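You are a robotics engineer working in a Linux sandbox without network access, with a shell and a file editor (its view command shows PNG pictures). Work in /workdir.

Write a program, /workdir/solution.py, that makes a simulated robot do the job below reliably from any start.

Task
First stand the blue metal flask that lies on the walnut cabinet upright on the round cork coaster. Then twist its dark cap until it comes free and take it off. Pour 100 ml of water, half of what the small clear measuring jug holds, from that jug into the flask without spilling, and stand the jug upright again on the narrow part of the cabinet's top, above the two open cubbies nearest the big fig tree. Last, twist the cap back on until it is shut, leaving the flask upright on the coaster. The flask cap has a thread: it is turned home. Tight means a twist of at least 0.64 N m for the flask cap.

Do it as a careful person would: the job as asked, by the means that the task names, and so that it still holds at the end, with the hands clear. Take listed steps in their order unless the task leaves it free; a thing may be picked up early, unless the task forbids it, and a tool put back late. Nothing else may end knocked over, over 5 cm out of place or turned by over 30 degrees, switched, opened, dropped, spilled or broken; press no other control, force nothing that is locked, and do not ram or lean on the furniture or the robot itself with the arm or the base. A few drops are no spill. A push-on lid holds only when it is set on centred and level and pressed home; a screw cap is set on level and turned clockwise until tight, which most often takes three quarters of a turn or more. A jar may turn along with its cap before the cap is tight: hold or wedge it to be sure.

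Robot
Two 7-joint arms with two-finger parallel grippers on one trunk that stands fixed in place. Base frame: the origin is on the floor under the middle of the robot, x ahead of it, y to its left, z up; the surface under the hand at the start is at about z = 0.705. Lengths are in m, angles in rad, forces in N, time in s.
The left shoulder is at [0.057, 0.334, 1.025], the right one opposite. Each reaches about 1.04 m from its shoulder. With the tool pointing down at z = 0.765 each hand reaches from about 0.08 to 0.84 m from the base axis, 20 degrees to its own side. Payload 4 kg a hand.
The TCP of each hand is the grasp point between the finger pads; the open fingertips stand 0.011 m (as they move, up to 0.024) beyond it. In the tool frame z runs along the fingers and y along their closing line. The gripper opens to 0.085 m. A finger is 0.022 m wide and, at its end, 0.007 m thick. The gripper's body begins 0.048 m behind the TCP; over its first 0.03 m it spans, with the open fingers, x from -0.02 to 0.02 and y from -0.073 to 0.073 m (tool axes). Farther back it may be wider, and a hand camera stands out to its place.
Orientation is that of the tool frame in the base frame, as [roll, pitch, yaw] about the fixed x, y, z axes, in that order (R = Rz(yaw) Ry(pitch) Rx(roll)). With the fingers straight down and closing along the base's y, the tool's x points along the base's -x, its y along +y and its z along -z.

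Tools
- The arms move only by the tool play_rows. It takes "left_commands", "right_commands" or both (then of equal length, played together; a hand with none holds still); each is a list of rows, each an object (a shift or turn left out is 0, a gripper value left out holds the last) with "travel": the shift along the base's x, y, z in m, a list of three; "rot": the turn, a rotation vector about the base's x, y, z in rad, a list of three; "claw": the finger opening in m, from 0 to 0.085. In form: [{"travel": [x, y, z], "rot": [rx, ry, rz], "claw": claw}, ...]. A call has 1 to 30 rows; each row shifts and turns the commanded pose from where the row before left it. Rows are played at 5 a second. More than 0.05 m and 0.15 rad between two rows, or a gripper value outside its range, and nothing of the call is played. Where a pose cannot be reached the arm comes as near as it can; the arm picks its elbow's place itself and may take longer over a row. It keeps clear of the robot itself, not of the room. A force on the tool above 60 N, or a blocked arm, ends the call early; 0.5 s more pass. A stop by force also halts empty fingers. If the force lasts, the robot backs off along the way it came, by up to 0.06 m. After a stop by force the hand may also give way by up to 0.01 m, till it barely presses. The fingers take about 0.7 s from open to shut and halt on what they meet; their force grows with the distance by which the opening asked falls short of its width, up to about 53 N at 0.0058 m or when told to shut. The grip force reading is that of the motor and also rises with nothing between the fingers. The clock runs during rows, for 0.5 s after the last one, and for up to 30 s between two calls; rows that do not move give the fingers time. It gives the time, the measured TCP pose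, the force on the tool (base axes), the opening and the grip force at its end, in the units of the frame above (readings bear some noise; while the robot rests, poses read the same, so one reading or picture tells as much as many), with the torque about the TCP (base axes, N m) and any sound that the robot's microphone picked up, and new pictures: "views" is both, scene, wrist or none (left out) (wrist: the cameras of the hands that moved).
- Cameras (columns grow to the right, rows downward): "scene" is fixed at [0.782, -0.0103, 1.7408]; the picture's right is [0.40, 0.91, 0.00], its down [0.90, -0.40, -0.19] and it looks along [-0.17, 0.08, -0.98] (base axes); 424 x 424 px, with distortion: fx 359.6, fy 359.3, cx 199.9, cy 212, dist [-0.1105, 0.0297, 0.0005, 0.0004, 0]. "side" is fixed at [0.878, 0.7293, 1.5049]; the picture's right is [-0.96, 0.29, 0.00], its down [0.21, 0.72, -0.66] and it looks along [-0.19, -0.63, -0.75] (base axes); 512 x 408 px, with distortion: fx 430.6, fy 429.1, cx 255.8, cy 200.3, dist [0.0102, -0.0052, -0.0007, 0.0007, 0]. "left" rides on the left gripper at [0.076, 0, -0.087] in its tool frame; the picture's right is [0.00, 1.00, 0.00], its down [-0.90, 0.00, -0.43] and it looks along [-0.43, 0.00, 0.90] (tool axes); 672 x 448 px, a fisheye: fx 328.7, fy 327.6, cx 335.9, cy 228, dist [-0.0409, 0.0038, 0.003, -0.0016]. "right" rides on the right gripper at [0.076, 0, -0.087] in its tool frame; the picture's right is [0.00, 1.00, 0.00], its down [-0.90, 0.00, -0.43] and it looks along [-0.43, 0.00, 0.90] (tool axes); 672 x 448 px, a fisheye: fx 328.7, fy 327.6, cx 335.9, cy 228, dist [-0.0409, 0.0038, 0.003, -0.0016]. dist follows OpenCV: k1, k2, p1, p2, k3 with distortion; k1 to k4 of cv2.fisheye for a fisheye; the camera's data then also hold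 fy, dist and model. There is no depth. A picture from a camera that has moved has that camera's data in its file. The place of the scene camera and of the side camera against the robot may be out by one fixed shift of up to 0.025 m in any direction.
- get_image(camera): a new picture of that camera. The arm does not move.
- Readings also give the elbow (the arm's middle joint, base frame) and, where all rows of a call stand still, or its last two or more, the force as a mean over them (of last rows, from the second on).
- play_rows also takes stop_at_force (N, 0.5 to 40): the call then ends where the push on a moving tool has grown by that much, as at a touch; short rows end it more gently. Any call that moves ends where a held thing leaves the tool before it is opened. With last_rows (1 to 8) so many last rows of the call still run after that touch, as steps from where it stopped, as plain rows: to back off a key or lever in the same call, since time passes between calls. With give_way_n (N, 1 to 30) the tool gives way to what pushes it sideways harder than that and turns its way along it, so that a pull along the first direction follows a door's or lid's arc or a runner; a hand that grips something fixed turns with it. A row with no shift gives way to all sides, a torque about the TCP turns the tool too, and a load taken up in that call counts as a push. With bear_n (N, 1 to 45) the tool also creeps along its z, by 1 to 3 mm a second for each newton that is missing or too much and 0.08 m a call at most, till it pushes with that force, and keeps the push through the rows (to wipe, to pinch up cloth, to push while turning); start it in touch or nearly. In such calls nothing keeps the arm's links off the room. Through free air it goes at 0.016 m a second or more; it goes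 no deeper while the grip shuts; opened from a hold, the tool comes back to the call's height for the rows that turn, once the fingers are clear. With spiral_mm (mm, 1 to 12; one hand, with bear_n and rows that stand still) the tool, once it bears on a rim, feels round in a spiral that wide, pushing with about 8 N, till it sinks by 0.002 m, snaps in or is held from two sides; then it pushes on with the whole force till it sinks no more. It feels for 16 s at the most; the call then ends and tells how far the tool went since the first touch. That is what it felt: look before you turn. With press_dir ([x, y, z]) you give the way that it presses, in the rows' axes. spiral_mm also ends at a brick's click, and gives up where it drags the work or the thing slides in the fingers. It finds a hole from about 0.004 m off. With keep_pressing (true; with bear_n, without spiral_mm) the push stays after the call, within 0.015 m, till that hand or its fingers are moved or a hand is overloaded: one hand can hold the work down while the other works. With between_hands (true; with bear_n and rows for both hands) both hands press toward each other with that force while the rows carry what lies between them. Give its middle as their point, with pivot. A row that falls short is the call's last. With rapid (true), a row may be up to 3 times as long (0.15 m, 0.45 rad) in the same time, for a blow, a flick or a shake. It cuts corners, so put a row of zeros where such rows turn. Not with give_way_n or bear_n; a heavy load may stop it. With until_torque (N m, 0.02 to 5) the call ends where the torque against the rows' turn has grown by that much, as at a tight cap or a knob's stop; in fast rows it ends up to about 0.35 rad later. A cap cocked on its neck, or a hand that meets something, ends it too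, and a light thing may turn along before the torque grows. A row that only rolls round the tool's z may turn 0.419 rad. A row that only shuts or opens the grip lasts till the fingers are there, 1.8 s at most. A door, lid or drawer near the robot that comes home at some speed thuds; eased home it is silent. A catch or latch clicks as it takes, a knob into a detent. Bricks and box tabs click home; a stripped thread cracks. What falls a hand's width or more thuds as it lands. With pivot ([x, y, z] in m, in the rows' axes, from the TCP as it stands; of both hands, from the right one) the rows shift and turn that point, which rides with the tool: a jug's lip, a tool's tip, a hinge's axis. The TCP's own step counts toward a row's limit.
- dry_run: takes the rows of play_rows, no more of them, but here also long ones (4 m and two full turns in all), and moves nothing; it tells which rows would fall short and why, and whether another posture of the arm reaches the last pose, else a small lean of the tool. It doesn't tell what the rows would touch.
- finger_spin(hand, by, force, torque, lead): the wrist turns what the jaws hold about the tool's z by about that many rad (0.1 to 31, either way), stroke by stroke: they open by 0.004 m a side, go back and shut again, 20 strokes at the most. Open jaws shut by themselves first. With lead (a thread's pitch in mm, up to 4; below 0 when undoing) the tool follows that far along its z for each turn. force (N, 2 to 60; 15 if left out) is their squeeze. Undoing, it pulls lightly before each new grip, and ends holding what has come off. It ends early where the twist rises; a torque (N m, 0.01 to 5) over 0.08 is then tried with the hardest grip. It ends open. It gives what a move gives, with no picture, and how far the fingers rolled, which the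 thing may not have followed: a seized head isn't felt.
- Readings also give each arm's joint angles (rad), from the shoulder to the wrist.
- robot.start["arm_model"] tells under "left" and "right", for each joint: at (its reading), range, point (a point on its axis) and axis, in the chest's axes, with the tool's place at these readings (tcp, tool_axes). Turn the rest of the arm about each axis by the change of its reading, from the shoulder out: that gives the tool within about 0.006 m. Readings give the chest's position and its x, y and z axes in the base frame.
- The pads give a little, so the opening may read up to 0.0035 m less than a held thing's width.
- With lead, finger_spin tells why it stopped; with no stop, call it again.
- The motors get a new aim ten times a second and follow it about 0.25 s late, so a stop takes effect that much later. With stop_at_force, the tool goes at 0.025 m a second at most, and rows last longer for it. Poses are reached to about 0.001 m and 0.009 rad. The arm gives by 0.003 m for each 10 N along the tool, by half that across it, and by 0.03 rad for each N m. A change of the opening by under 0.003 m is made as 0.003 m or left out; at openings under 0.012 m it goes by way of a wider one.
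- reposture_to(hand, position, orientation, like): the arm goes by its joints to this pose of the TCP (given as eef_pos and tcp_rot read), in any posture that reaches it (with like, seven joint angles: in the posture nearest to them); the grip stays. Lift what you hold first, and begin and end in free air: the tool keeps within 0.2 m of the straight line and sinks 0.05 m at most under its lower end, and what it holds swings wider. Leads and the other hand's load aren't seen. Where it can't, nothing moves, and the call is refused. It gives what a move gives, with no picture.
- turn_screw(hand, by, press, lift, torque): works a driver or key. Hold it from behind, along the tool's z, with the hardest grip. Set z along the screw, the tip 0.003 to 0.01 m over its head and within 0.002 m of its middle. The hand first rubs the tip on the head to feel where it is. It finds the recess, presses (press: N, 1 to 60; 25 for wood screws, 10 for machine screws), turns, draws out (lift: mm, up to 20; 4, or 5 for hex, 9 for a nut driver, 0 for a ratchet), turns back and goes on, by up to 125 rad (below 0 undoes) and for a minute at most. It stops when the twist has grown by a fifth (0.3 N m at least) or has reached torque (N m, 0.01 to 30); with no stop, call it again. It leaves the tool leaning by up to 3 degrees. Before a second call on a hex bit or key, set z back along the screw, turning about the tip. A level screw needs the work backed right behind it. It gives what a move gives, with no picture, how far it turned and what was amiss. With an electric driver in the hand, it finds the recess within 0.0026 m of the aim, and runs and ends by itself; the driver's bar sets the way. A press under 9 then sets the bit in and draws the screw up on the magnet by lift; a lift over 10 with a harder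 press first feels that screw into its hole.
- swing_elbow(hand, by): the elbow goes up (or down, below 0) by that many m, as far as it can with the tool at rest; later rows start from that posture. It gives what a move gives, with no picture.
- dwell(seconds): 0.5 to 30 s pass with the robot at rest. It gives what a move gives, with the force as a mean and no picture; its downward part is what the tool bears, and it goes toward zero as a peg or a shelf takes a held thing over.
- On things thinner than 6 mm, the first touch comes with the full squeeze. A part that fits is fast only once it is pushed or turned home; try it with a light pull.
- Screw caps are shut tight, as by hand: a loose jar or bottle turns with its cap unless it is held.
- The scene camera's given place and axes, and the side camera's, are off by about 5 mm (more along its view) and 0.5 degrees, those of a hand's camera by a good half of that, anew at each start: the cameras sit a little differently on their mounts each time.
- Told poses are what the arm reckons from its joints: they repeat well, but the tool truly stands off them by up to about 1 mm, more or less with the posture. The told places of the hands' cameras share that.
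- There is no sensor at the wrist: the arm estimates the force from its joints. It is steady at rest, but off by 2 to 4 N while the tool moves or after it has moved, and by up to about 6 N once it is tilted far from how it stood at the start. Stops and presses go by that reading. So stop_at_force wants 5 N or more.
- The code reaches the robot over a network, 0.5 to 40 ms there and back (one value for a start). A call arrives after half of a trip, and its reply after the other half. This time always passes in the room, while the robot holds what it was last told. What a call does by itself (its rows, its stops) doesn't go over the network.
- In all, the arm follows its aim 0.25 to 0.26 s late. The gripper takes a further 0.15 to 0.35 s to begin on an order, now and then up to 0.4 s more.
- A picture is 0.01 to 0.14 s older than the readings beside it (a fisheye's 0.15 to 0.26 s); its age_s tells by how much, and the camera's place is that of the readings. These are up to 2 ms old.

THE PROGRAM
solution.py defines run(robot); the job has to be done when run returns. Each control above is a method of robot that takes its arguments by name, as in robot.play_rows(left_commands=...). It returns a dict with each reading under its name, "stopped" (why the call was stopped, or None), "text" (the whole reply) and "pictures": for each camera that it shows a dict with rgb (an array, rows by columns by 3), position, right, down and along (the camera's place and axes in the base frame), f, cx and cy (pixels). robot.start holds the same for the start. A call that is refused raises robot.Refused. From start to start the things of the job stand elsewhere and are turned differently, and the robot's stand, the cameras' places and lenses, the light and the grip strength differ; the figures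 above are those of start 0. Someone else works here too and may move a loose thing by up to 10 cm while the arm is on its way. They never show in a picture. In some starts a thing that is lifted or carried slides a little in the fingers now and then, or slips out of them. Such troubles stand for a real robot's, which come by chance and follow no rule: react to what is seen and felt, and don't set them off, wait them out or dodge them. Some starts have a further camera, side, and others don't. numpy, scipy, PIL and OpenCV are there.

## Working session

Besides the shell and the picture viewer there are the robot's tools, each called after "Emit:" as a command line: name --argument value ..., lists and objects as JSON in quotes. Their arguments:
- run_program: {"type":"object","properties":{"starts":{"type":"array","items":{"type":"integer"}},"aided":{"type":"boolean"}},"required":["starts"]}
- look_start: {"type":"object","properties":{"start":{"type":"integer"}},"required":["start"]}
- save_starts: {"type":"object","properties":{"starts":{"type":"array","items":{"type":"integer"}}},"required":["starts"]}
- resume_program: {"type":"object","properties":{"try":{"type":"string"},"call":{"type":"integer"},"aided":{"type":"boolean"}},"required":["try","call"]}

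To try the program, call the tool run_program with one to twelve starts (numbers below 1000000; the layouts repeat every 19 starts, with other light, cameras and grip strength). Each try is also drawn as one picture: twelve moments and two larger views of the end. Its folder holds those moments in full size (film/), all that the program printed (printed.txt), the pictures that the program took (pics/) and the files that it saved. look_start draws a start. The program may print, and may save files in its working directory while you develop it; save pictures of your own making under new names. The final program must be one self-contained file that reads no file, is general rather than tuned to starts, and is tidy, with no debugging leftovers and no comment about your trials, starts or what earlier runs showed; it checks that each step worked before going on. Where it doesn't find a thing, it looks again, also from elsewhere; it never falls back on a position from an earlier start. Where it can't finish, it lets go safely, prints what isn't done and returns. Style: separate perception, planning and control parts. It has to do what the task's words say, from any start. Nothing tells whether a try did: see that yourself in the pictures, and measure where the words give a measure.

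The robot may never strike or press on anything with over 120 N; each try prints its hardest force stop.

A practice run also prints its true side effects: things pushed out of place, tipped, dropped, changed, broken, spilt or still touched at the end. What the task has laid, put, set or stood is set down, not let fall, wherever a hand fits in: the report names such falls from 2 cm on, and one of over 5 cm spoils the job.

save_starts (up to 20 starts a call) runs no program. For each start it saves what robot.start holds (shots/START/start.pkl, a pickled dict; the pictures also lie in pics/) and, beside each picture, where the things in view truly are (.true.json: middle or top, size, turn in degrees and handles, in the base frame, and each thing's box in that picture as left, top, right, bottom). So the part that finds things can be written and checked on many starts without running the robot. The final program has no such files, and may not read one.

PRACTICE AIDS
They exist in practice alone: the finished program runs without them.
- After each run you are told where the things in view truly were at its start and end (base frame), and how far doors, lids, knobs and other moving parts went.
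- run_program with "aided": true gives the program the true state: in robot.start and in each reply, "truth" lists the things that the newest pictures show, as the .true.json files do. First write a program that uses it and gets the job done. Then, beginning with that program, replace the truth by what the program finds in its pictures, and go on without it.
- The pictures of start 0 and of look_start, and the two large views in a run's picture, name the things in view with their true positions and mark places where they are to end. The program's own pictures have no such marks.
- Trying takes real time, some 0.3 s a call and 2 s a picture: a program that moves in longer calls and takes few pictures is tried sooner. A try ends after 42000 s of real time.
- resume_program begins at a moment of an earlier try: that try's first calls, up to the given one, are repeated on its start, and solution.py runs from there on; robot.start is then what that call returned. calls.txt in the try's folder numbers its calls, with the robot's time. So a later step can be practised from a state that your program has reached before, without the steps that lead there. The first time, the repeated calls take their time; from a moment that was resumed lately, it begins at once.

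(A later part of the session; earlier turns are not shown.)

```bash
cd /workdir && cat dev/aided.py dev/cam.py dev/data.py dev/mock.py dev/torque.py build.sh dev/mocks.sh tile.py crop.py lst.py; ls runs; ls shots; ls runs/013_39 | head -50
```

```text
# ---- development only: truth in place of perception, and a log of views ----
import pickle, time as _time
DEV_LOG=[]
class Spy:
    def __init__(s, robot):
        s.r=robot; s.start=robot.start; s.Refused=robot.Refused; s.truth={}; s.t=0; s.n=0; s.note(robot.start); s.prev={}; s.arms={}
    def note(s, rep):
        if isinstance(rep.get('truth'),list):
            for t in rep['truth']: s.truth[t['name']]=t
        s.t=rep.get('time_s',s.t)
    def __getattr__(s, name):
        f=getattr(s.r,name)
        def call(**kw):
            rep=f(**kw); s.note(rep); s.n+=1
            if name!='get_image':
                h=kw.get('hand') or ('left' if 'left_commands' in kw else 'right')
                rows=kw.get(h+'_commands',[])
                ch=''
                for k,t in s.truth.items():
                    if 'centre' in t:
                        v=(tuple(t['centre']),t.get('yaw',0),t.get('tilt',0))
                        if s.prev.get(k)!=v: ch+=' %s%s y%.0f t%d'%(k.split()[-1],t['centre'],v[1],v[2])
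                        s.prev[k]=v
                Tt=pose(rep[h+'_eef_pos'],Rotation.from_euler('xyz',rep[h+'_tcp_rot']).as_matrix()); a=s.arms.get(h)
                if a and a.grip and 'flask cap' in s.truth:
                    t=s.truth[dict(jug='measuring jug',cap='flask cap',flask='vacuum flask')[a.grip.thing]]
                    E=Tt@inverse(a.grip.tool); c=apply(E,dict(jug=(-0.0145,0,0.0725),cap=(0,0,0.0205),flask=(0,0,0.1015))[a.grip.thing])
                    ch=' HELD %s d%s dt%d'%(a.grip.thing,np.round(1000*(np.array(t['centre'])-c)@Tt[:3,:3]).astype(int).tolist(),t['tilt']-np.degrees(lean(E)))+(' dy%d'%np.degrees(wrap(rad(t['yaw'])-bearing(-E[:3,0]))) if a.grip.thing=='jug' else '')+' |'+ch
                if a and rows: ch=' lag%s'%np.round(1000*(Tt[:3,3]-a.aim[:3,3]-sum(np.array(r.get('travel',[0,0,0.])) for r in rows))).astype(int).tolist()+ch
                print('  #%d t%.1f %s %s n%d %s o%.4f F%s M%s%s%s q%s |%s'%(s.n,s.t,name[:4],h[0],len(rows),rep[h+'_eef_pos'],rep[h+'_opening'],rep[h+'_force'],rep[h+'_moment'],' STOP '+str(rep['stopped']) if rep['stopped'] else '',''.join(' SOUND '+str(rep[k]) for k in rep if 'sound' in k),np.round(rep[h+'_joint angles'],2).tolist(),ch))
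            return rep
        return call
def true_pose(T, thing, world=None):
    if thing=='coaster': return np.array([*T['coaster']['centre'][:2],TOP_Z+COASTER_H])
    if thing=='jug':
        t=T['measuring jug']; y=rad(t['yaw']+180); return standing(np.array([*t['centre'][:2],t['foot_top_z'][0] if t['foot_top_z'][0]>0.708 else TOP_Z])+0.0145*level(y),y)
    if thing=='cap' and 'flask cap' not in T: return None
    if thing=='cap': return standing([*T['flask cap']['centre'][:2],TOP_Z])
    F=T['vacuum flask']; c=np.array(F['centre'])
    if F['tilt']>45:
        a=level(rad(F['yaw']+90)); return pose(c-0.1015*a,np.column_stack([-UP,np.cross(a,-UP),a]))
    z=c[2]-0.1015
    return standing([c[0],c[1],TOP_Z+COASTER_H if abs(z-0.711)<0.0025 else TOP_Z if abs(z-TOP_Z)<0.0025 else z])
class Eyes:
    def __init__(s, robot, arms): s.robot,s.arms=robot,arms; robot.arms=arms; s.cameras=list(robot.start['pictures']); s.log('start',None,robot.start['pictures'])
    def log(s, tag, guess, pics, hand=None):
        if not isinstance(pics,dict): pics={c:s.robot.get_image(camera=c)['pictures'].get(c) for c in pics}
        if not any(p is not None for p in pics.values()): return
        k=len(DEV_LOG); DEV_LOG.append(tag); print('  look',k,tag,list(pics))
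        with open('look%03d.pkl'%k,'wb') as f:
            pickle.dump(dict(tag=tag,guess=guess,hand=hand,truth=dict(s.robot.truth),t=s.robot.t,pics={c:dict(p,rgb=cv2.imencode('.png',p['rgb'])[1]) for c,p in pics.items()},
                arms={h:dict(pose=a.pose,q=a.q,opening=a.opening,grip=a.grip and (a.grip.thing,a.grip.tool)) for h,a in s.arms.items()}),f)
    def cabinet(s):
        T=s.robot.truth; F=T['vacuum flask']; u=level(rad(F['yaw']-96)); o=np.array([*F['centre'][:2],TOP_Z])+0.047*u-0.0135*np.cross(UP,u)
        return Cabinet(o,u,[(*(o+0.01*u-0.6*np.cross(UP,u))[:2],0.11,0.76)])
    def locate(s, thing, world, cameras):
        if cameras: s.log('locate '+thing,getattr(world,thing),cameras)
        return true_pose(s.robot.truth,thing)
    def track(s, thing, world, arm):
        s.log('track '+thing,arm.held,list(HANDS),arm.hand)
        return None
_run=run
def run(robot):
    t0=_time.time()
    try: _run(Spy(robot))
    finally: print('real %.0f s'%(_time.time()-t0))
import numpy as np, json, cv2
def load(path):
    d=json.load(open(path[:-4]+'.json'))
    for k in ('position','right','down','along','dist'): d[k]=np.array(d[k],float)
    d['rgb']=cv2.imread(path)[...,::-1].copy()
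    return d
def project(c,P):
    P=np.asarray(P,float); d=P-c['position']
    x=d@c['right']; y=d@c['down']; z=d@c['along']; k=c['dist']
    if c['model']=='fisheye':
        r=np.hypot(x,y); th=np.arctan2(r,z); t2=th*th
        s=th*(1+t2*(k[0]+t2*(k[1]+t2*(k[2]+t2*k[3]))))/np.maximum(r,1e-12)
        u,v=x*s,y*s
    else:
        a,b=x/z,y/z; r2=a*a+b*b; g=1+r2*(k[0]+r2*(k[1]+r2*k[4]))
        u=a*g+2*k[2]*a*b+k[3]*(r2+2*a*a); v=b*g+k[2]*(r2+2*b*b)+2*k[3]*a*b
    return np.stack([c['cx']+c['f']*u,c['cy']+c['fy']*v],-1)
def ray(c,uv):
    uv=np.asarray(uv,float); u=(uv[...,0]-c['cx'])/c['f']; v=(uv[...,1]-c['cy'])/c['fy']; k=c['dist']
    if c['model']=='fisheye':
        rd=np.hypot(u,v); th=rd.copy()
        for _ in range(12):
            t2=th*th; th=rd/(1+t2*(k[0]+t2*(k[1]+t2*(k[2]+t2*k[3]))))
        s=np.sin(th)/np.maximum(rd,1e-12); d=np.stack([u*s,v*s,np.cos(th)],-1)
    else:
        a,b=u.copy(),v.copy()
        for _ in range(12):
            r2=a*a+b*b; g=1+r2*(k[0]+r2*(k[1]+r2*k[4]))
            a,b=(u-2*k[2]*a*b-k[3]*(r2+2*a*a))/g,(v-k[2]*(r2+2*b*b)-2*k[3]*a*b)/g
        d=np.stack([a,b,np.ones_like(a)],-1); d/=np.linalg.norm(d,axis=-1,keepdims=True)
    return d@np.array([c['right'],c['down'],c['along']])
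def hit(c,uv,p0,n):
    r=ray(c,uv); t=((np.asarray(p0)-c['position'])@n)/(r@n); return c['position']+r*t[...,None]
def ortho(c,o,ex,ey,w,h,res):
    """picture of the plane o + a*ex + b*ey, a in w, b in h (top row = h[1])"""
    a=np.arange(w[0],w[1],res); b=np.arange(h[1],h[0],-res)
    P=np.asarray(o)+a[None,:,None]*np.asarray(ex)+b[:,None,None]*np.asarray(ey)
    uv=project(c,P).astype(np.float32)
    return cv2.remap(c['rgb'],uv[...,0],uv[...,1],cv2.INTER_CUBIC)
def gridded(im,w,h,res,step=0.01,gain=2.0):
    im=np.clip(im.astype(float)*gain,0,255).astype(np.uint8)[...,::-1].copy()
    for a in np.arange(np.ceil(w[0]/step)*step,w[1],step):
        x=int(round((a-w[0])/res)); cv2.line(im,(x,0),(x,8),(0,255,255)); cv2.putText(im,'%d'%round(a*1000),(x-10,20),0,0.35,(0,255,255))
        for b in np.arange(np.ceil(h[0]/step)*step,h[1],step):
            y=int(round((h[1]-b)/res)); cv2.circle(im,(x,y),1,(0,255,255),-1)
    for b in np.arange(np.ceil(h[0]/step)*step,h[1],step):
        y=int(round((h[1]-b)/res)); cv2.putText(im,'%d'%round(b*1000),(2,y+3),0,0.35,(0,255,255))
    return im
import pickle, json, glob, numpy as np
def shot(s):
    d=pickle.load(open(f'/workdir/shots/{s}/start.pkl','rb')); T={}
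    for f in glob.glob(f'/workdir/shots/{s}/pics/*.true.json'):
        for t in json.load(open(f))['things']: T[t['name']]=t
    F=T['vacuum flask']; yaw=np.radians(F['yaw']-96); u=np.array([np.cos(yaw),np.sin(yaw),0]); v=np.array([-u[1],u[0],0])
    o=np.array(F['centre'])+0.047*u-0.0135*v; o[2]=0.705
    T.setdefault('narrow walnut top',dict(name='narrow walnut top',top=o.tolist(),yaw=np.degrees(yaw)-90))
    a=np.radians(F['yaw']+90); T.setdefault('flask cap',dict(name='flask cap',centre=(np.array(F['centre'])+0.0995*np.array([np.cos(a),np.sin(a),0])).tolist(),yaw=F['yaw'],tilt=90))
    return d,T,o,u,v
"""kinematic stand-in for the robot, to try the job's logic offline"""
import sys,io,contextlib,time,traceback; sys.path.insert(0,'/workdir/dev')
from data import shot
for f in ('src/00_head','src/10_geometry','src/30_plan','src/35_moves','src/40_control','src/50_job','dev/aided'): exec(compile(open(f'/workdir/{f}.py').read(),f'/workdir/{f}.py','exec'))
class Refused(Exception): pass
class Mock:
    Refused=Refused
    def __init__(s,k,rnd=None):
        d,T,o,u,v=shot(k); s.T=T; s.ch={h:Chain(d,h) for h in HANDS}; s.t=0
        s.q={h:np.array(d[h+'_joint angles']) for h in HANDS}; s.aim={h:s.fk(h) for h in HANDS}; s.op={h:0.085 for h in HANDS}; s.held={h:None for h in HANDS}
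        s.P={'flask':true_pose(T,'flask'),'jug':true_pose(T,'jug')}; s.C=true_pose(T,'coaster'); s.screw=0.0
        if rnd is not None:
            cab=Cabinet(o,u)
            while True:
                C=cab.point(rnd.uniform(-0.137,0.11),rnd.uniform(-0.3,-0.1)); J=cab.point(rnd.uniform(-0.12,0.12),rnd.uniform(-0.34,-0.18)); y=rnd.uniform(-np.pi,np.pi)
                H=J-0.1*level(y)
                if np.linalg.norm(C-J)>0.14 and np.linalg.norm(C-H)>0.075 and (H-o)@u<0.18 and (J+0.071*level(y)-o)@u<0.19: break
            s.C=C+COASTER_H*UP; s.P['jug']=standing(J,y)
        s.P['cap']=cap_seat(s.P['flask']); s.start=dict(d,**s.reply()); s.start['pictures']={c:None for c in d['pictures']}
    def fk(s,h): return s.ch[h].forward(s.q[h][None])[0][0]
    def reply(s,stopped=None):
        r=dict(stopped=stopped,time_s=s.t,pictures={})
        for h in HANDS:
            T=s.fk(h); r.update({h+'_eef_pos':T[:3,3].round(4).tolist(),h+'_tcp_rot':Rotation.from_matrix(T[:3,:3]).as_euler('xyz').tolist(),h+'_joint angles':s.q[h].tolist(),h+'_opening':s.op[h],h+'_moment':[0,0,0],
               h+'_force':[0,0,-8 if s.held[h] and s.held[h][0]=='cap' and s.screw<rad(500) and (T@s.held[h][1])[2,3]-s.P['cap'][2,3]>0.004 else 0]})
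        F,J=s.P['flask'],s.P['jug']; jc=apply(J,(-0.0145,0,0.0725))
        r['truth']=[dict(name='vacuum flask',centre=apply(F,(0,0,0.1015)).round(4).tolist(),yaw=np.degrees(bearing(F[:3,2]))-90,tilt=np.degrees(lean(F))),dict(name='flask cap',centre=apply(s.P['cap'],(0,0,0.02)).round(4).tolist(),yaw=0,tilt=0),
            dict(name='coaster',centre=s.C.tolist(),yaw=0,tilt=0),dict(name='measuring jug',centre=jc.round(4).tolist(),yaw=np.degrees(bearing(-J[:3,0])),tilt=np.degrees(lean(J)),foot_top_z=[J[2,3],0]),s.T['narrow walnut top']]
        return r
    def carry(s,h):
        if s.held[h]:
            n,G=s.held[h]; new=s.fk(h)@G
            if n=='cap' and np.linalg.norm(new[:3,3]-cap_seat(s.P['flask'])[:3,3])<0.012:
                d=wrap(bearing(new[:3,0])-bearing(s.P['cap'][:3,0])); s.screw=min(s.screw+d,rad(520))
                if s.screw<rad(500): new=pose(cap_seat(s.P['flask'])[:3,3]+LEAD*s.screw*UP,new[:3,:3])
            if n=='flask' and s.screw<rad(500): s.P['cap']=new@inverse(s.P['flask'])@s.P['cap']
            s.P[n]=new
    def play_rows(s,left_commands=None,right_commands=None,until_torque=None,**kw):
        h='left' if left_commands else 'right'; rows=left_commands or right_commands; assert len(rows)<=30
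        for r in rows:
            tr,ro=np.array(r.get('travel',[0,0,0.])),np.array(r.get('rot',[0,0,0.])); assert np.linalg.norm(tr)<=0.05 and np.linalg.norm(ro)<=0.15,r
            s.aim[h]=pose(s.aim[h][:3,3]+tr,turn(*ro)@s.aim[h][:3,:3]); s.q[h]=s.ch[h].solve(s.q[h][None],s.aim[h],4)[0][0]; s.t+=0.2; s.carry(h)
            if until_torque and s.screw<0: s.aim[h]=s.fk(h); return s.reply('torque')
            if 'claw' in r:
                s.t+=1; s.op[h]=r['claw']; T=s.fk(h); p=T[:3,3]
                if r['claw']>0: s.held[h]=None; continue
                c,f,j=(apply(inverse(s.P[n]),p) for n in ('cap','flask','jug'))
                n,w=('cap',0.065) if np.hypot(*c[:2])<0.02 and 0<c[2]<0.04 else ('flask',0.065) if np.hypot(*f[:2])<0.02 and 0<f[2]<0.18 else ('jug',0.0072) if abs(np.hypot(*j[:2])-0.057)<0.008 else ('jug',0.01 if abs(T[:3,1]@s.P['jug'][:3,0])>0.7 else 0.021) if abs(j[0]+0.095)<0.012 and abs(j[1])<0.012 else (None,0)
                s.op[h]=w; s.held[h]=n and (n,inverse(T)@s.P[n])
        s.t+=0.5; return s.reply()
    def reposture_to(s,hand,position,orientation,like):
        T=pose(position,Rotation.from_euler('xyz',orientation).as_matrix()); q,miss,_=s.ch[hand].solve(np.array([like]),T,6); assert miss[0]<2e-3
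        s.q[hand]=q[0]; s.aim[hand]=T; s.t+=4; s.carry(hand); return s.reply()
    def dwell(s,seconds): s.t+=seconds; return s.reply()
    def get_image(s,camera): return s.reply()
if __name__=='__main__':
    for a in sys.argv[1:]:
        if a=='-v': continue
        k=int(a); m=Mock(k%19,np.random.default_rng(k) if k>=19 else None); out=io.StringIO(); t0=time.time()
        with contextlib.redirect_stdout(out):
            try: run(m)
            except Exception: print(traceback.format_exc())
        L=out.getvalue().splitlines()
        if '-v' in sys.argv: print('\n'.join(l[:170] for l in L))
        print(k,'sim %.0f real %.0f repo %d'%(m.t,time.time()-t0,sum(' repo ' in l for l in L)),[l for l in L if not l.startswith(('  #','pull','stroke','set on','real','turned','  look'))],flush=True)
import sys,re,glob; sys.path.insert(0,'/workdir/dev')
from data import shot
for f in ('src/00_head','src/10_geometry','src/30_plan'): exec(open(f'/workdir/{f}.py').read())
d=shot(0)[0]; ch={h:Chain(d,h) for h in HANDS}
def tau(h,q):
    T,p,a=(x[0] for x in ch[h].forward(np.array([q])))
    S,E,W=p[1],p[3],p[5]; z=T[:3,2]; u=unit(E-S); f=unit(W-E)
    M=[(1.1636,S+0.0996*u),(1.1636,S+0.328*u),(0.93,E+0.0755*f),(0.678,E+0.272*f),(0.678,W+0.0455*z),(0.5,W+0.136*z),(1.1,W+0.23*z)]
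    lev=lambda x,j: np.cross(x-p[j],-UP)@a[j]
    return [sum(9.81*m*lev(x,j) for m,x in M[k:]) for j,k in ((1,0),(2,1),(3,2),(4,3),(5,4))],[lev(T[:3,3],j) for j in (1,2,3,4,5)]
if __name__=='__main__':
  for f in sorted(glob.glob('/workdir/runs/01[23]*/printed.txt')):
    L=open(f).read().splitlines()
    for i,l in enumerate(L):
        if l.startswith('pull'):
            w,df,lag=map(float,l.split()[1:]); m=L[i-1]; h='left' if ' play l' in m else 'right'
            q=eval(re.search(r' q(\[.*?\])',m)[1]); F=eval(re.search(r' F(\[.*?\])',m)[1]); t,lv=tau(h,q)
            print(f[14:25],h[0],'tg %.1f lever %.2f dF %.1f F %.1f tot %.1f / %.1f lag %.1f w %.1f'%(t[0],lv[0],df,F[2],t[0]-df*lv[0],t[0]-F[2]*lv[0],lag*1e3,w*1e3),np.round(t[1:],1))
#!/bin/bash
# build.sh [dev files..] : solution.py = src parts (+ dev parts)
cd /workdir; python3 - "$@" <<'P'
import sys,glob
parts=sorted(glob.glob('src/[0-9]*.py'))+sys.argv[1:]
open('solution.py','w').write('\n\n\n'.join(open(p).read().strip('\n') for p in parts).replace('Rotation\n\n\n#','Rotation\n\n#')+'\n')
P
python3 -m py_compile solution.py && wc -l solution.py
#!/bin/bash
# mocks.sh from to
export OMP_NUM_THREADS=1 OPENBLAS_NUM_THREADS=1; cd /workdir
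python3 dev/mock.py $(seq $1 2 $2) > /tmp/s1.txt 2>&1 &
python3 dev/mock.py $(seq $(($1+1)) 2 $2) > /tmp/s2.txt 2>&1; wait
cat /tmp/s1.txt /tmp/s2.txt | sort -n | cut -c1-${3:-330}
import sys, cv2, numpy as np
# tile.py out ncol scale files...
out=sys.argv[1]; ncol=int(sys.argv[2]); sc=float(sys.argv[3]); ims=[]
for f in sys.argv[4:]:
    im=cv2.imread(f); im=(255*(im/255.)**0.7).astype(np.uint8); im=cv2.resize(im,None,fx=sc,fy=sc,interpolation=cv2.INTER_AREA if sc<1 else cv2.INTER_CUBIC)
    p=f.split('/'); cv2.putText(im,(p[1] if len(p)>2 else '')+' '+p[-1][:-4],(5,14),0,0.45,(0,255,255),1); ims.append(im)
H=max(i.shape[0] for i in ims);W=max(i.shape[1] for i in ims)
ims=[cv2.copyMakeBorder(i,0,H-i.shape[0],0,W-i.shape[1],0) for i in ims]
while len(ims)%ncol: ims.append(ims[0]*0)
cv2.imwrite(out,np.vstack([np.hstack(ims[i:i+ncol]) for i in range(0,len(ims),ncol)]))
import sys, cv2, numpy as np
# crop.py out ncol scale x0 y0 x1 y1 files...
out=sys.argv[1]; ncol=int(sys.argv[2]); sc=float(sys.argv[3]); x0,y0,x1,y1=map(int,sys.argv[4:8]); ims=[]
for f in sys.argv[8:]:
    im=cv2.imread(f)[y0:y1,x0:x1]; im=(255*(im/255.)**0.7).astype(np.uint8); im=cv2.resize(im,None,fx=sc,fy=sc,interpolation=cv2.INTER_CUBIC)
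    p=f.split('/'); cv2.putText(im,(p[1] if len(p)>2 else '')+' '+p[-1][:-4],(5,14),0,0.45,(0,255,255),1); ims.append(im)
while len(ims)%ncol: ims.append(ims[0]*0)
cv2.imwrite(out,np.vstack([np.hstack(ims[i:i+ncol]) for i in range(0,len(ims),ncol)]))
import pickle, json, glob, sys
import numpy as np
for s in map(int, sys.argv[1:]):
    d=pickle.load(open(f'shots/{s}/start.pkl','rb'))
    T={}
    for f in glob.glob(f'shots/{s}/pics/*.true.json'):
        for t in json.load(open(f))['things']: T[t['name']]=t
    print('==',s, list(d['pictures']), d['left_eef_pos'], d['right_eef_pos'], d['chest position'])
    for n,t in sorted(T.items()):
        print('   ',n, t.get('centre',t.get('top')), t['size'], t['yaw'], t.get('tilt'), t.get('handles',''))
002_start0
003_start0
004_start0
005_start0
006_start0
007_start0
008_start0
009_start0
010_start0
011_start19
011_start21
011_start24
012_start19
012_start21
012_start24
013_start39
013_start41
013_start42
013_start44
013_start45
013_start47
013_start48
013_start50
013_start51
013_start53
013_start55
013_start56
014_start24
014_start43
014_start56
0
1
10
11
12
13
14
15
16
17
18
19
2
3
4
5
6
7
8
9ls: cannot access 'runs/013_39': No such file or directory
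```

View /workdir/start0/pics/000_scene.png

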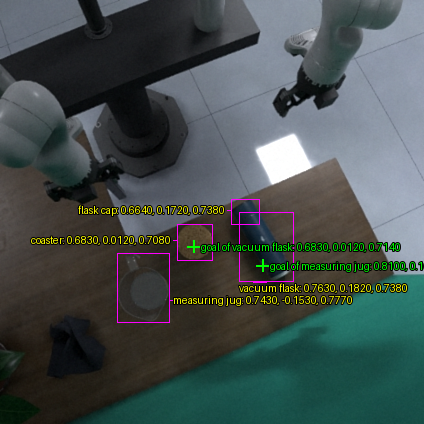

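View /workdir/start0/pics/000_right.png

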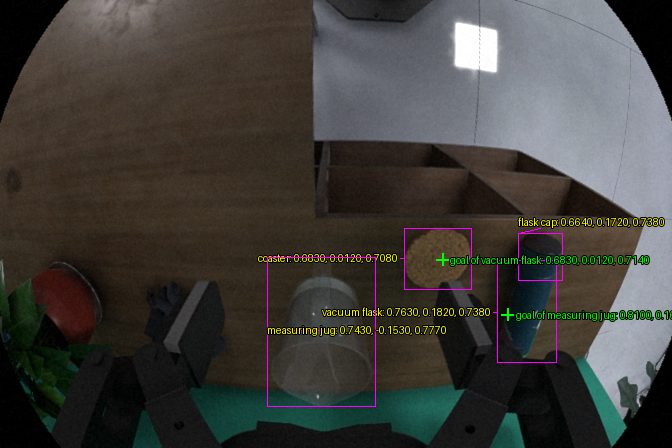

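```bash
cd /workdir && ls runs/013_start53 | head -60; ls runs/013_start53/pics | wc -l; cat > dev/looks.py <<'E'
import pickle,glob,cv2,numpy as np
def load(f):
    d=pickle.load(open(f,'rb'))
    for c,p in d['pics'].items():
        p['rgb']=cv2.imdecode(p['rgb'],1)
    return d
def all_looks(pat='/workdir/runs/01[2-9]_start*/'):
    for r in sorted(glob.glob(pat)):
        for f in sorted(glob.glob(r+'look*.pkl')): yield f
E
python3 - <<'E'
import sys; sys.path.insert(0,'dev')
from looks import *
for f in all_looks('/workdir/runs/013_start53/'):
    d=load(f); print(f[-11:],d['tag'],d['hand'],list(d['pics']),d['t'],{h:(round(a['opening'],3),a['grip'] and a['grip'][0]) for h,a in d['arms'].items()})
import collections
print(collections.Counter(f.split('/')[3] for f in all_looks()))
E
```

```text
calls.txt
film
film.png
look000.pkl
look001.pkl
look002.pkl
look003.pkl
look004.pkl
look005.pkl
look006.pkl
look007.pkl
look008.pkl
look009.pkl
look010.pkl
look011.pkl
look012.pkl
look013.pkl
look014.pkl
look015.pkl
look016.pkl
look017.pkl
look018.pkl
look019.pkl
look020.pkl
look021.pkl
look022.pkl
look023.pkl
look024.pkl
look025.pkl
look026.pkl
look027.pkl
look028.pkl
pics
printed.txt
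solution.py
96
look000.pkl start None ['scene', 'right', 'left', 'side'] 0.0 {'left': (0.085, None), 'right': (0.085, None)}
look001.pkl locate jug None ['right'] 5.5 {'left': (0.085, None), 'right': (0.085, None)}
look002.pkl locate flask None ['left'] 28.4 {'left': (0.085, None), 'right': (0.085, None)}
look003.pkl locate coaster None ['right'] 43.0 {'left': (0.063, 'flask'), 'right': (0.085, None)}
look004.pkl track flask left ['left', 'right'] 44.0 {'left': (0.063, 'flask'), 'right': (0.085, None)}
look005.pkl locate flask None ['left'] 52.3 {'left': (0.085, None), 'right': (0.085, None)}
look006.pkl locate flask None ['right'] 67.9 {'left': (0.085, None), 'right': (0.085, None)}
look007.pkl locate flask None ['left'] 76.9 {'left': (0.085, None), 'right': (0.065, 'flask')}
look008.pkl track cap left ['left', 'right'] 149.7 {'left': (0.066, 'cap'), 'right': (0.064, 'flask')}
look009.pkl locate flask None ['right'] 153.6 {'left': (0.066, 'cap'), 'right': (0.085, None)}
look010.pkl track cap left ['left', 'right'] 156.9 {'left': (0.066, 'cap'), 'right': (0.085, None)}
look011.pkl locate cap None ['left'] 165.2 {'left': (0.085, None), 'right': (0.085, None)}
look012.pkl locate jug None ['scene', 'right', 'left', 'side'] 168.3 {'left': (0.085, None), 'right': (0.085, None)}
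look013.pkl locate jug None ['right'] 193.5 {'left': (0.085, None), 'right': (0.04, None)}
look014.pkl track jug right ['left', 'right'] 202.7 {'left': (0.085, None), 'right': (0.007, 'jug')}
look015.pkl locate jug None ['right'] 216.2 {'left': (0.085, None), 'right': (0.032, None)}
look016.pkl track jug right ['left', 'right'] 222.0 {'left': (0.085, None), 'right': (0.009, 'jug')}
look017.pkl locate flask None ['left'] 224.8 {'left': (0.085, None), 'right': (0.009, 'jug')}
look018.pkl track jug right ['left', 'right'] 230.2 {'left': (0.085, None), 'right': (0.009, 'jug')}
look019.pkl track jug right ['left', 'right'] 234.0 {'left': (0.085, None), 'right': (0.009, 'jug')}
look020.pkl track jug right ['left', 'right'] 253.8 {'left': (0.085, None), 'right': (0.01, 'jug')}
look021.pkl locate jug None ['right'] 266.7 {'left': (0.085, None), 'right': (0.032, None)}
look022.pkl locate cap None ['scene', 'right', 'left', 'side'] 266.7 {'left': (0.085, None), 'right': (0.032, None)}
look023.pkl locate cap None ['left'] 272.9 {'left': (0.085, None), 'right': (0.032, None)}
look024.pkl track cap left ['left', 'right'] 280.2 {'left': (0.065, 'cap'), 'right': (0.032, None)}
look025.pkl locate flask None ['right'] 293.1 {'left': (0.065, 'cap'), 'right': (0.085, None)}
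look026.pkl locate flask None ['left'] 300.8 {'left': (0.065, 'cap'), 'right': (0.065, 'flask')}
look027.pkl track cap left ['left', 'right'] 300.8 {'left': (0.065, 'cap'), 'right': (0.065, 'flask')}
look028.pkl locate flask None ['right'] 378.9 {'left': (0.085, None), 'right': (0.085, None)}
Counter({'013_start42': 32, '013_start50': 32, '013_start53': 29, '012_start19': 26, '012_start21': 26, '012_start24': 24, '013_start56': 20, '013_start39': 8, '013_start47': 8, '013_start48': 8, '013_start51': 6, '014_start24': 3, '014_start43': 3, '014_start56': 3, '013_start41': 1, '013_start44': 1, '013_start45': 1, '013_start55': 1})
```

```bash
cd /workdir && python3 tile.py v/a.png 5 0.8 $(for i in $(seq 0 19); do echo shots/$i/pics/000_scene.png; done); ls shots/0/pics
```

```text
000_left.json
000_left.png
000_left.true.json
000_right.json
000_right.png
000_right.true.json
000_scene.json
000_scene.png
000_scene.true.json
000_side.json
000_side.png
000_side.true.json
```

View /workdir/v/a.png

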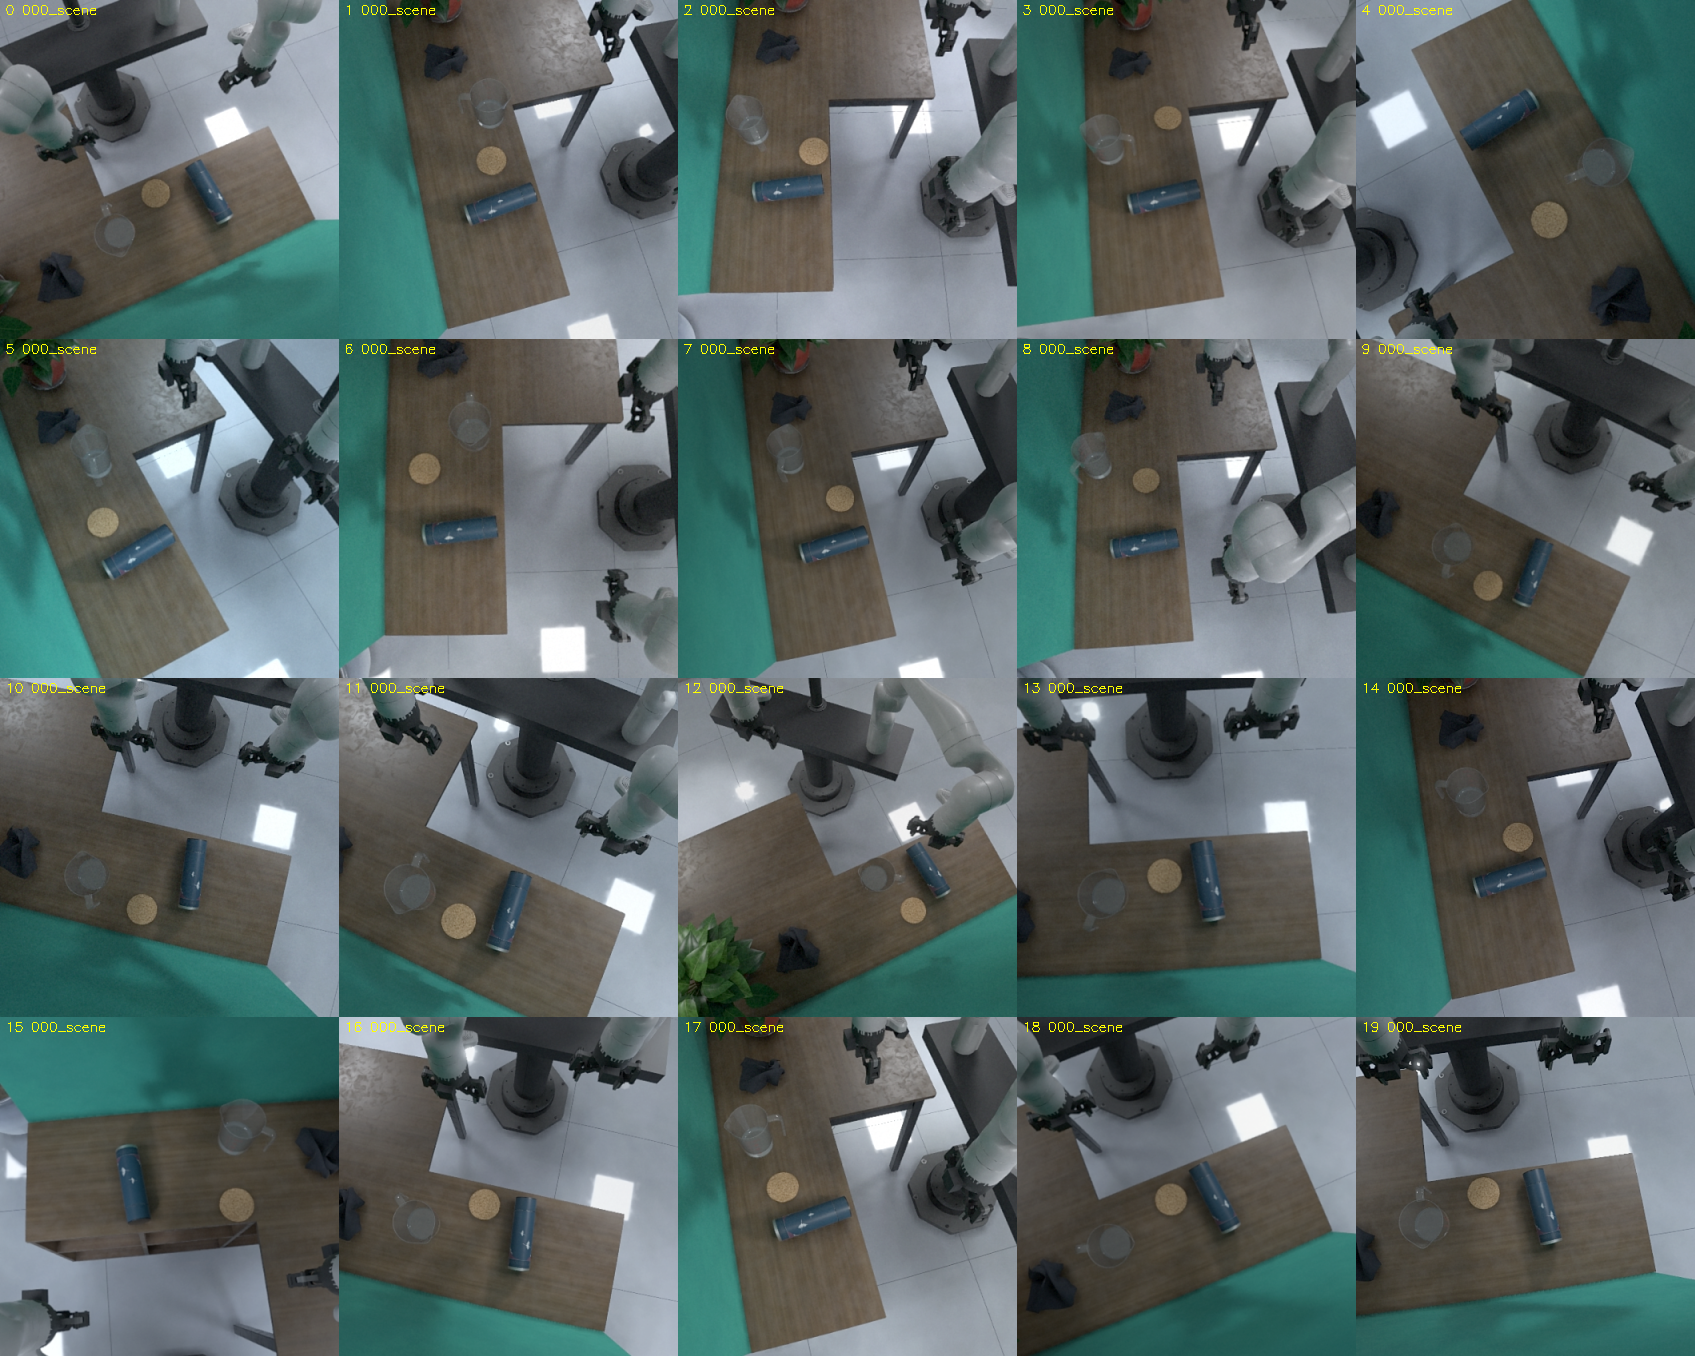

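```bash
cd /workdir && cat > dev/sheet.py <<'E'
import sys; sys.path.insert(0,'/workdir/dev')
from looks import *
def sheet(ims,ncol,out='/workdir/v/a.png',sc=1.0,gamma=0.7):
    ims=[cv2.resize((255*(i/255.)**gamma).astype(np.uint8),None,fx=sc,fy=sc,interpolation=cv2.INTER_AREA if sc<1 else cv2.INTER_CUBIC) if not isinstance(i,tuple) else
         cv2.putText(cv2.resize((255*(i[0]/255.)**gamma).astype(np.uint8),None,fx=sc,fy=sc,interpolation=cv2.INTER_AREA if sc<1 else cv2.INTER_CUBIC),i[1],(4,13),0,0.42,(255,255,0),1) for i in ims]
    H=max(i.shape[0] for i in ims);W=max(i.shape[1] for i in ims)
    ims=[cv2.copyMakeBorder(i,0,H-i.shape[0],0,W-i.shape[1],0) for i in ims]
    while len(ims)%ncol: ims.append(ims[0]*0)
    cv2.imwrite(out,np.vstack([np.hstack(ims[i:i+ncol]) for i in range(0,len(ims),ncol)])[...,::-1])
if __name__=='__main__':
    ims=[]
    for f in all_looks('/workdir/runs/%s/'%sys.argv[1]):
        d=load(f); k=int(f[-7:-4])
        if int(sys.argv[2])<=k<=int(sys.argv[3]):
            for c,p in d['pics'].items():
                if c in('left','right') and len(d['pics'])<3: ims.append((p['rgb'],'%d %s %s'%(k,d['tag'],c)))
    sheet(ims,4,sc=0.68)
E
python3 dev/sheet.py 013_start53 1 16
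```

```text
(no output)
```

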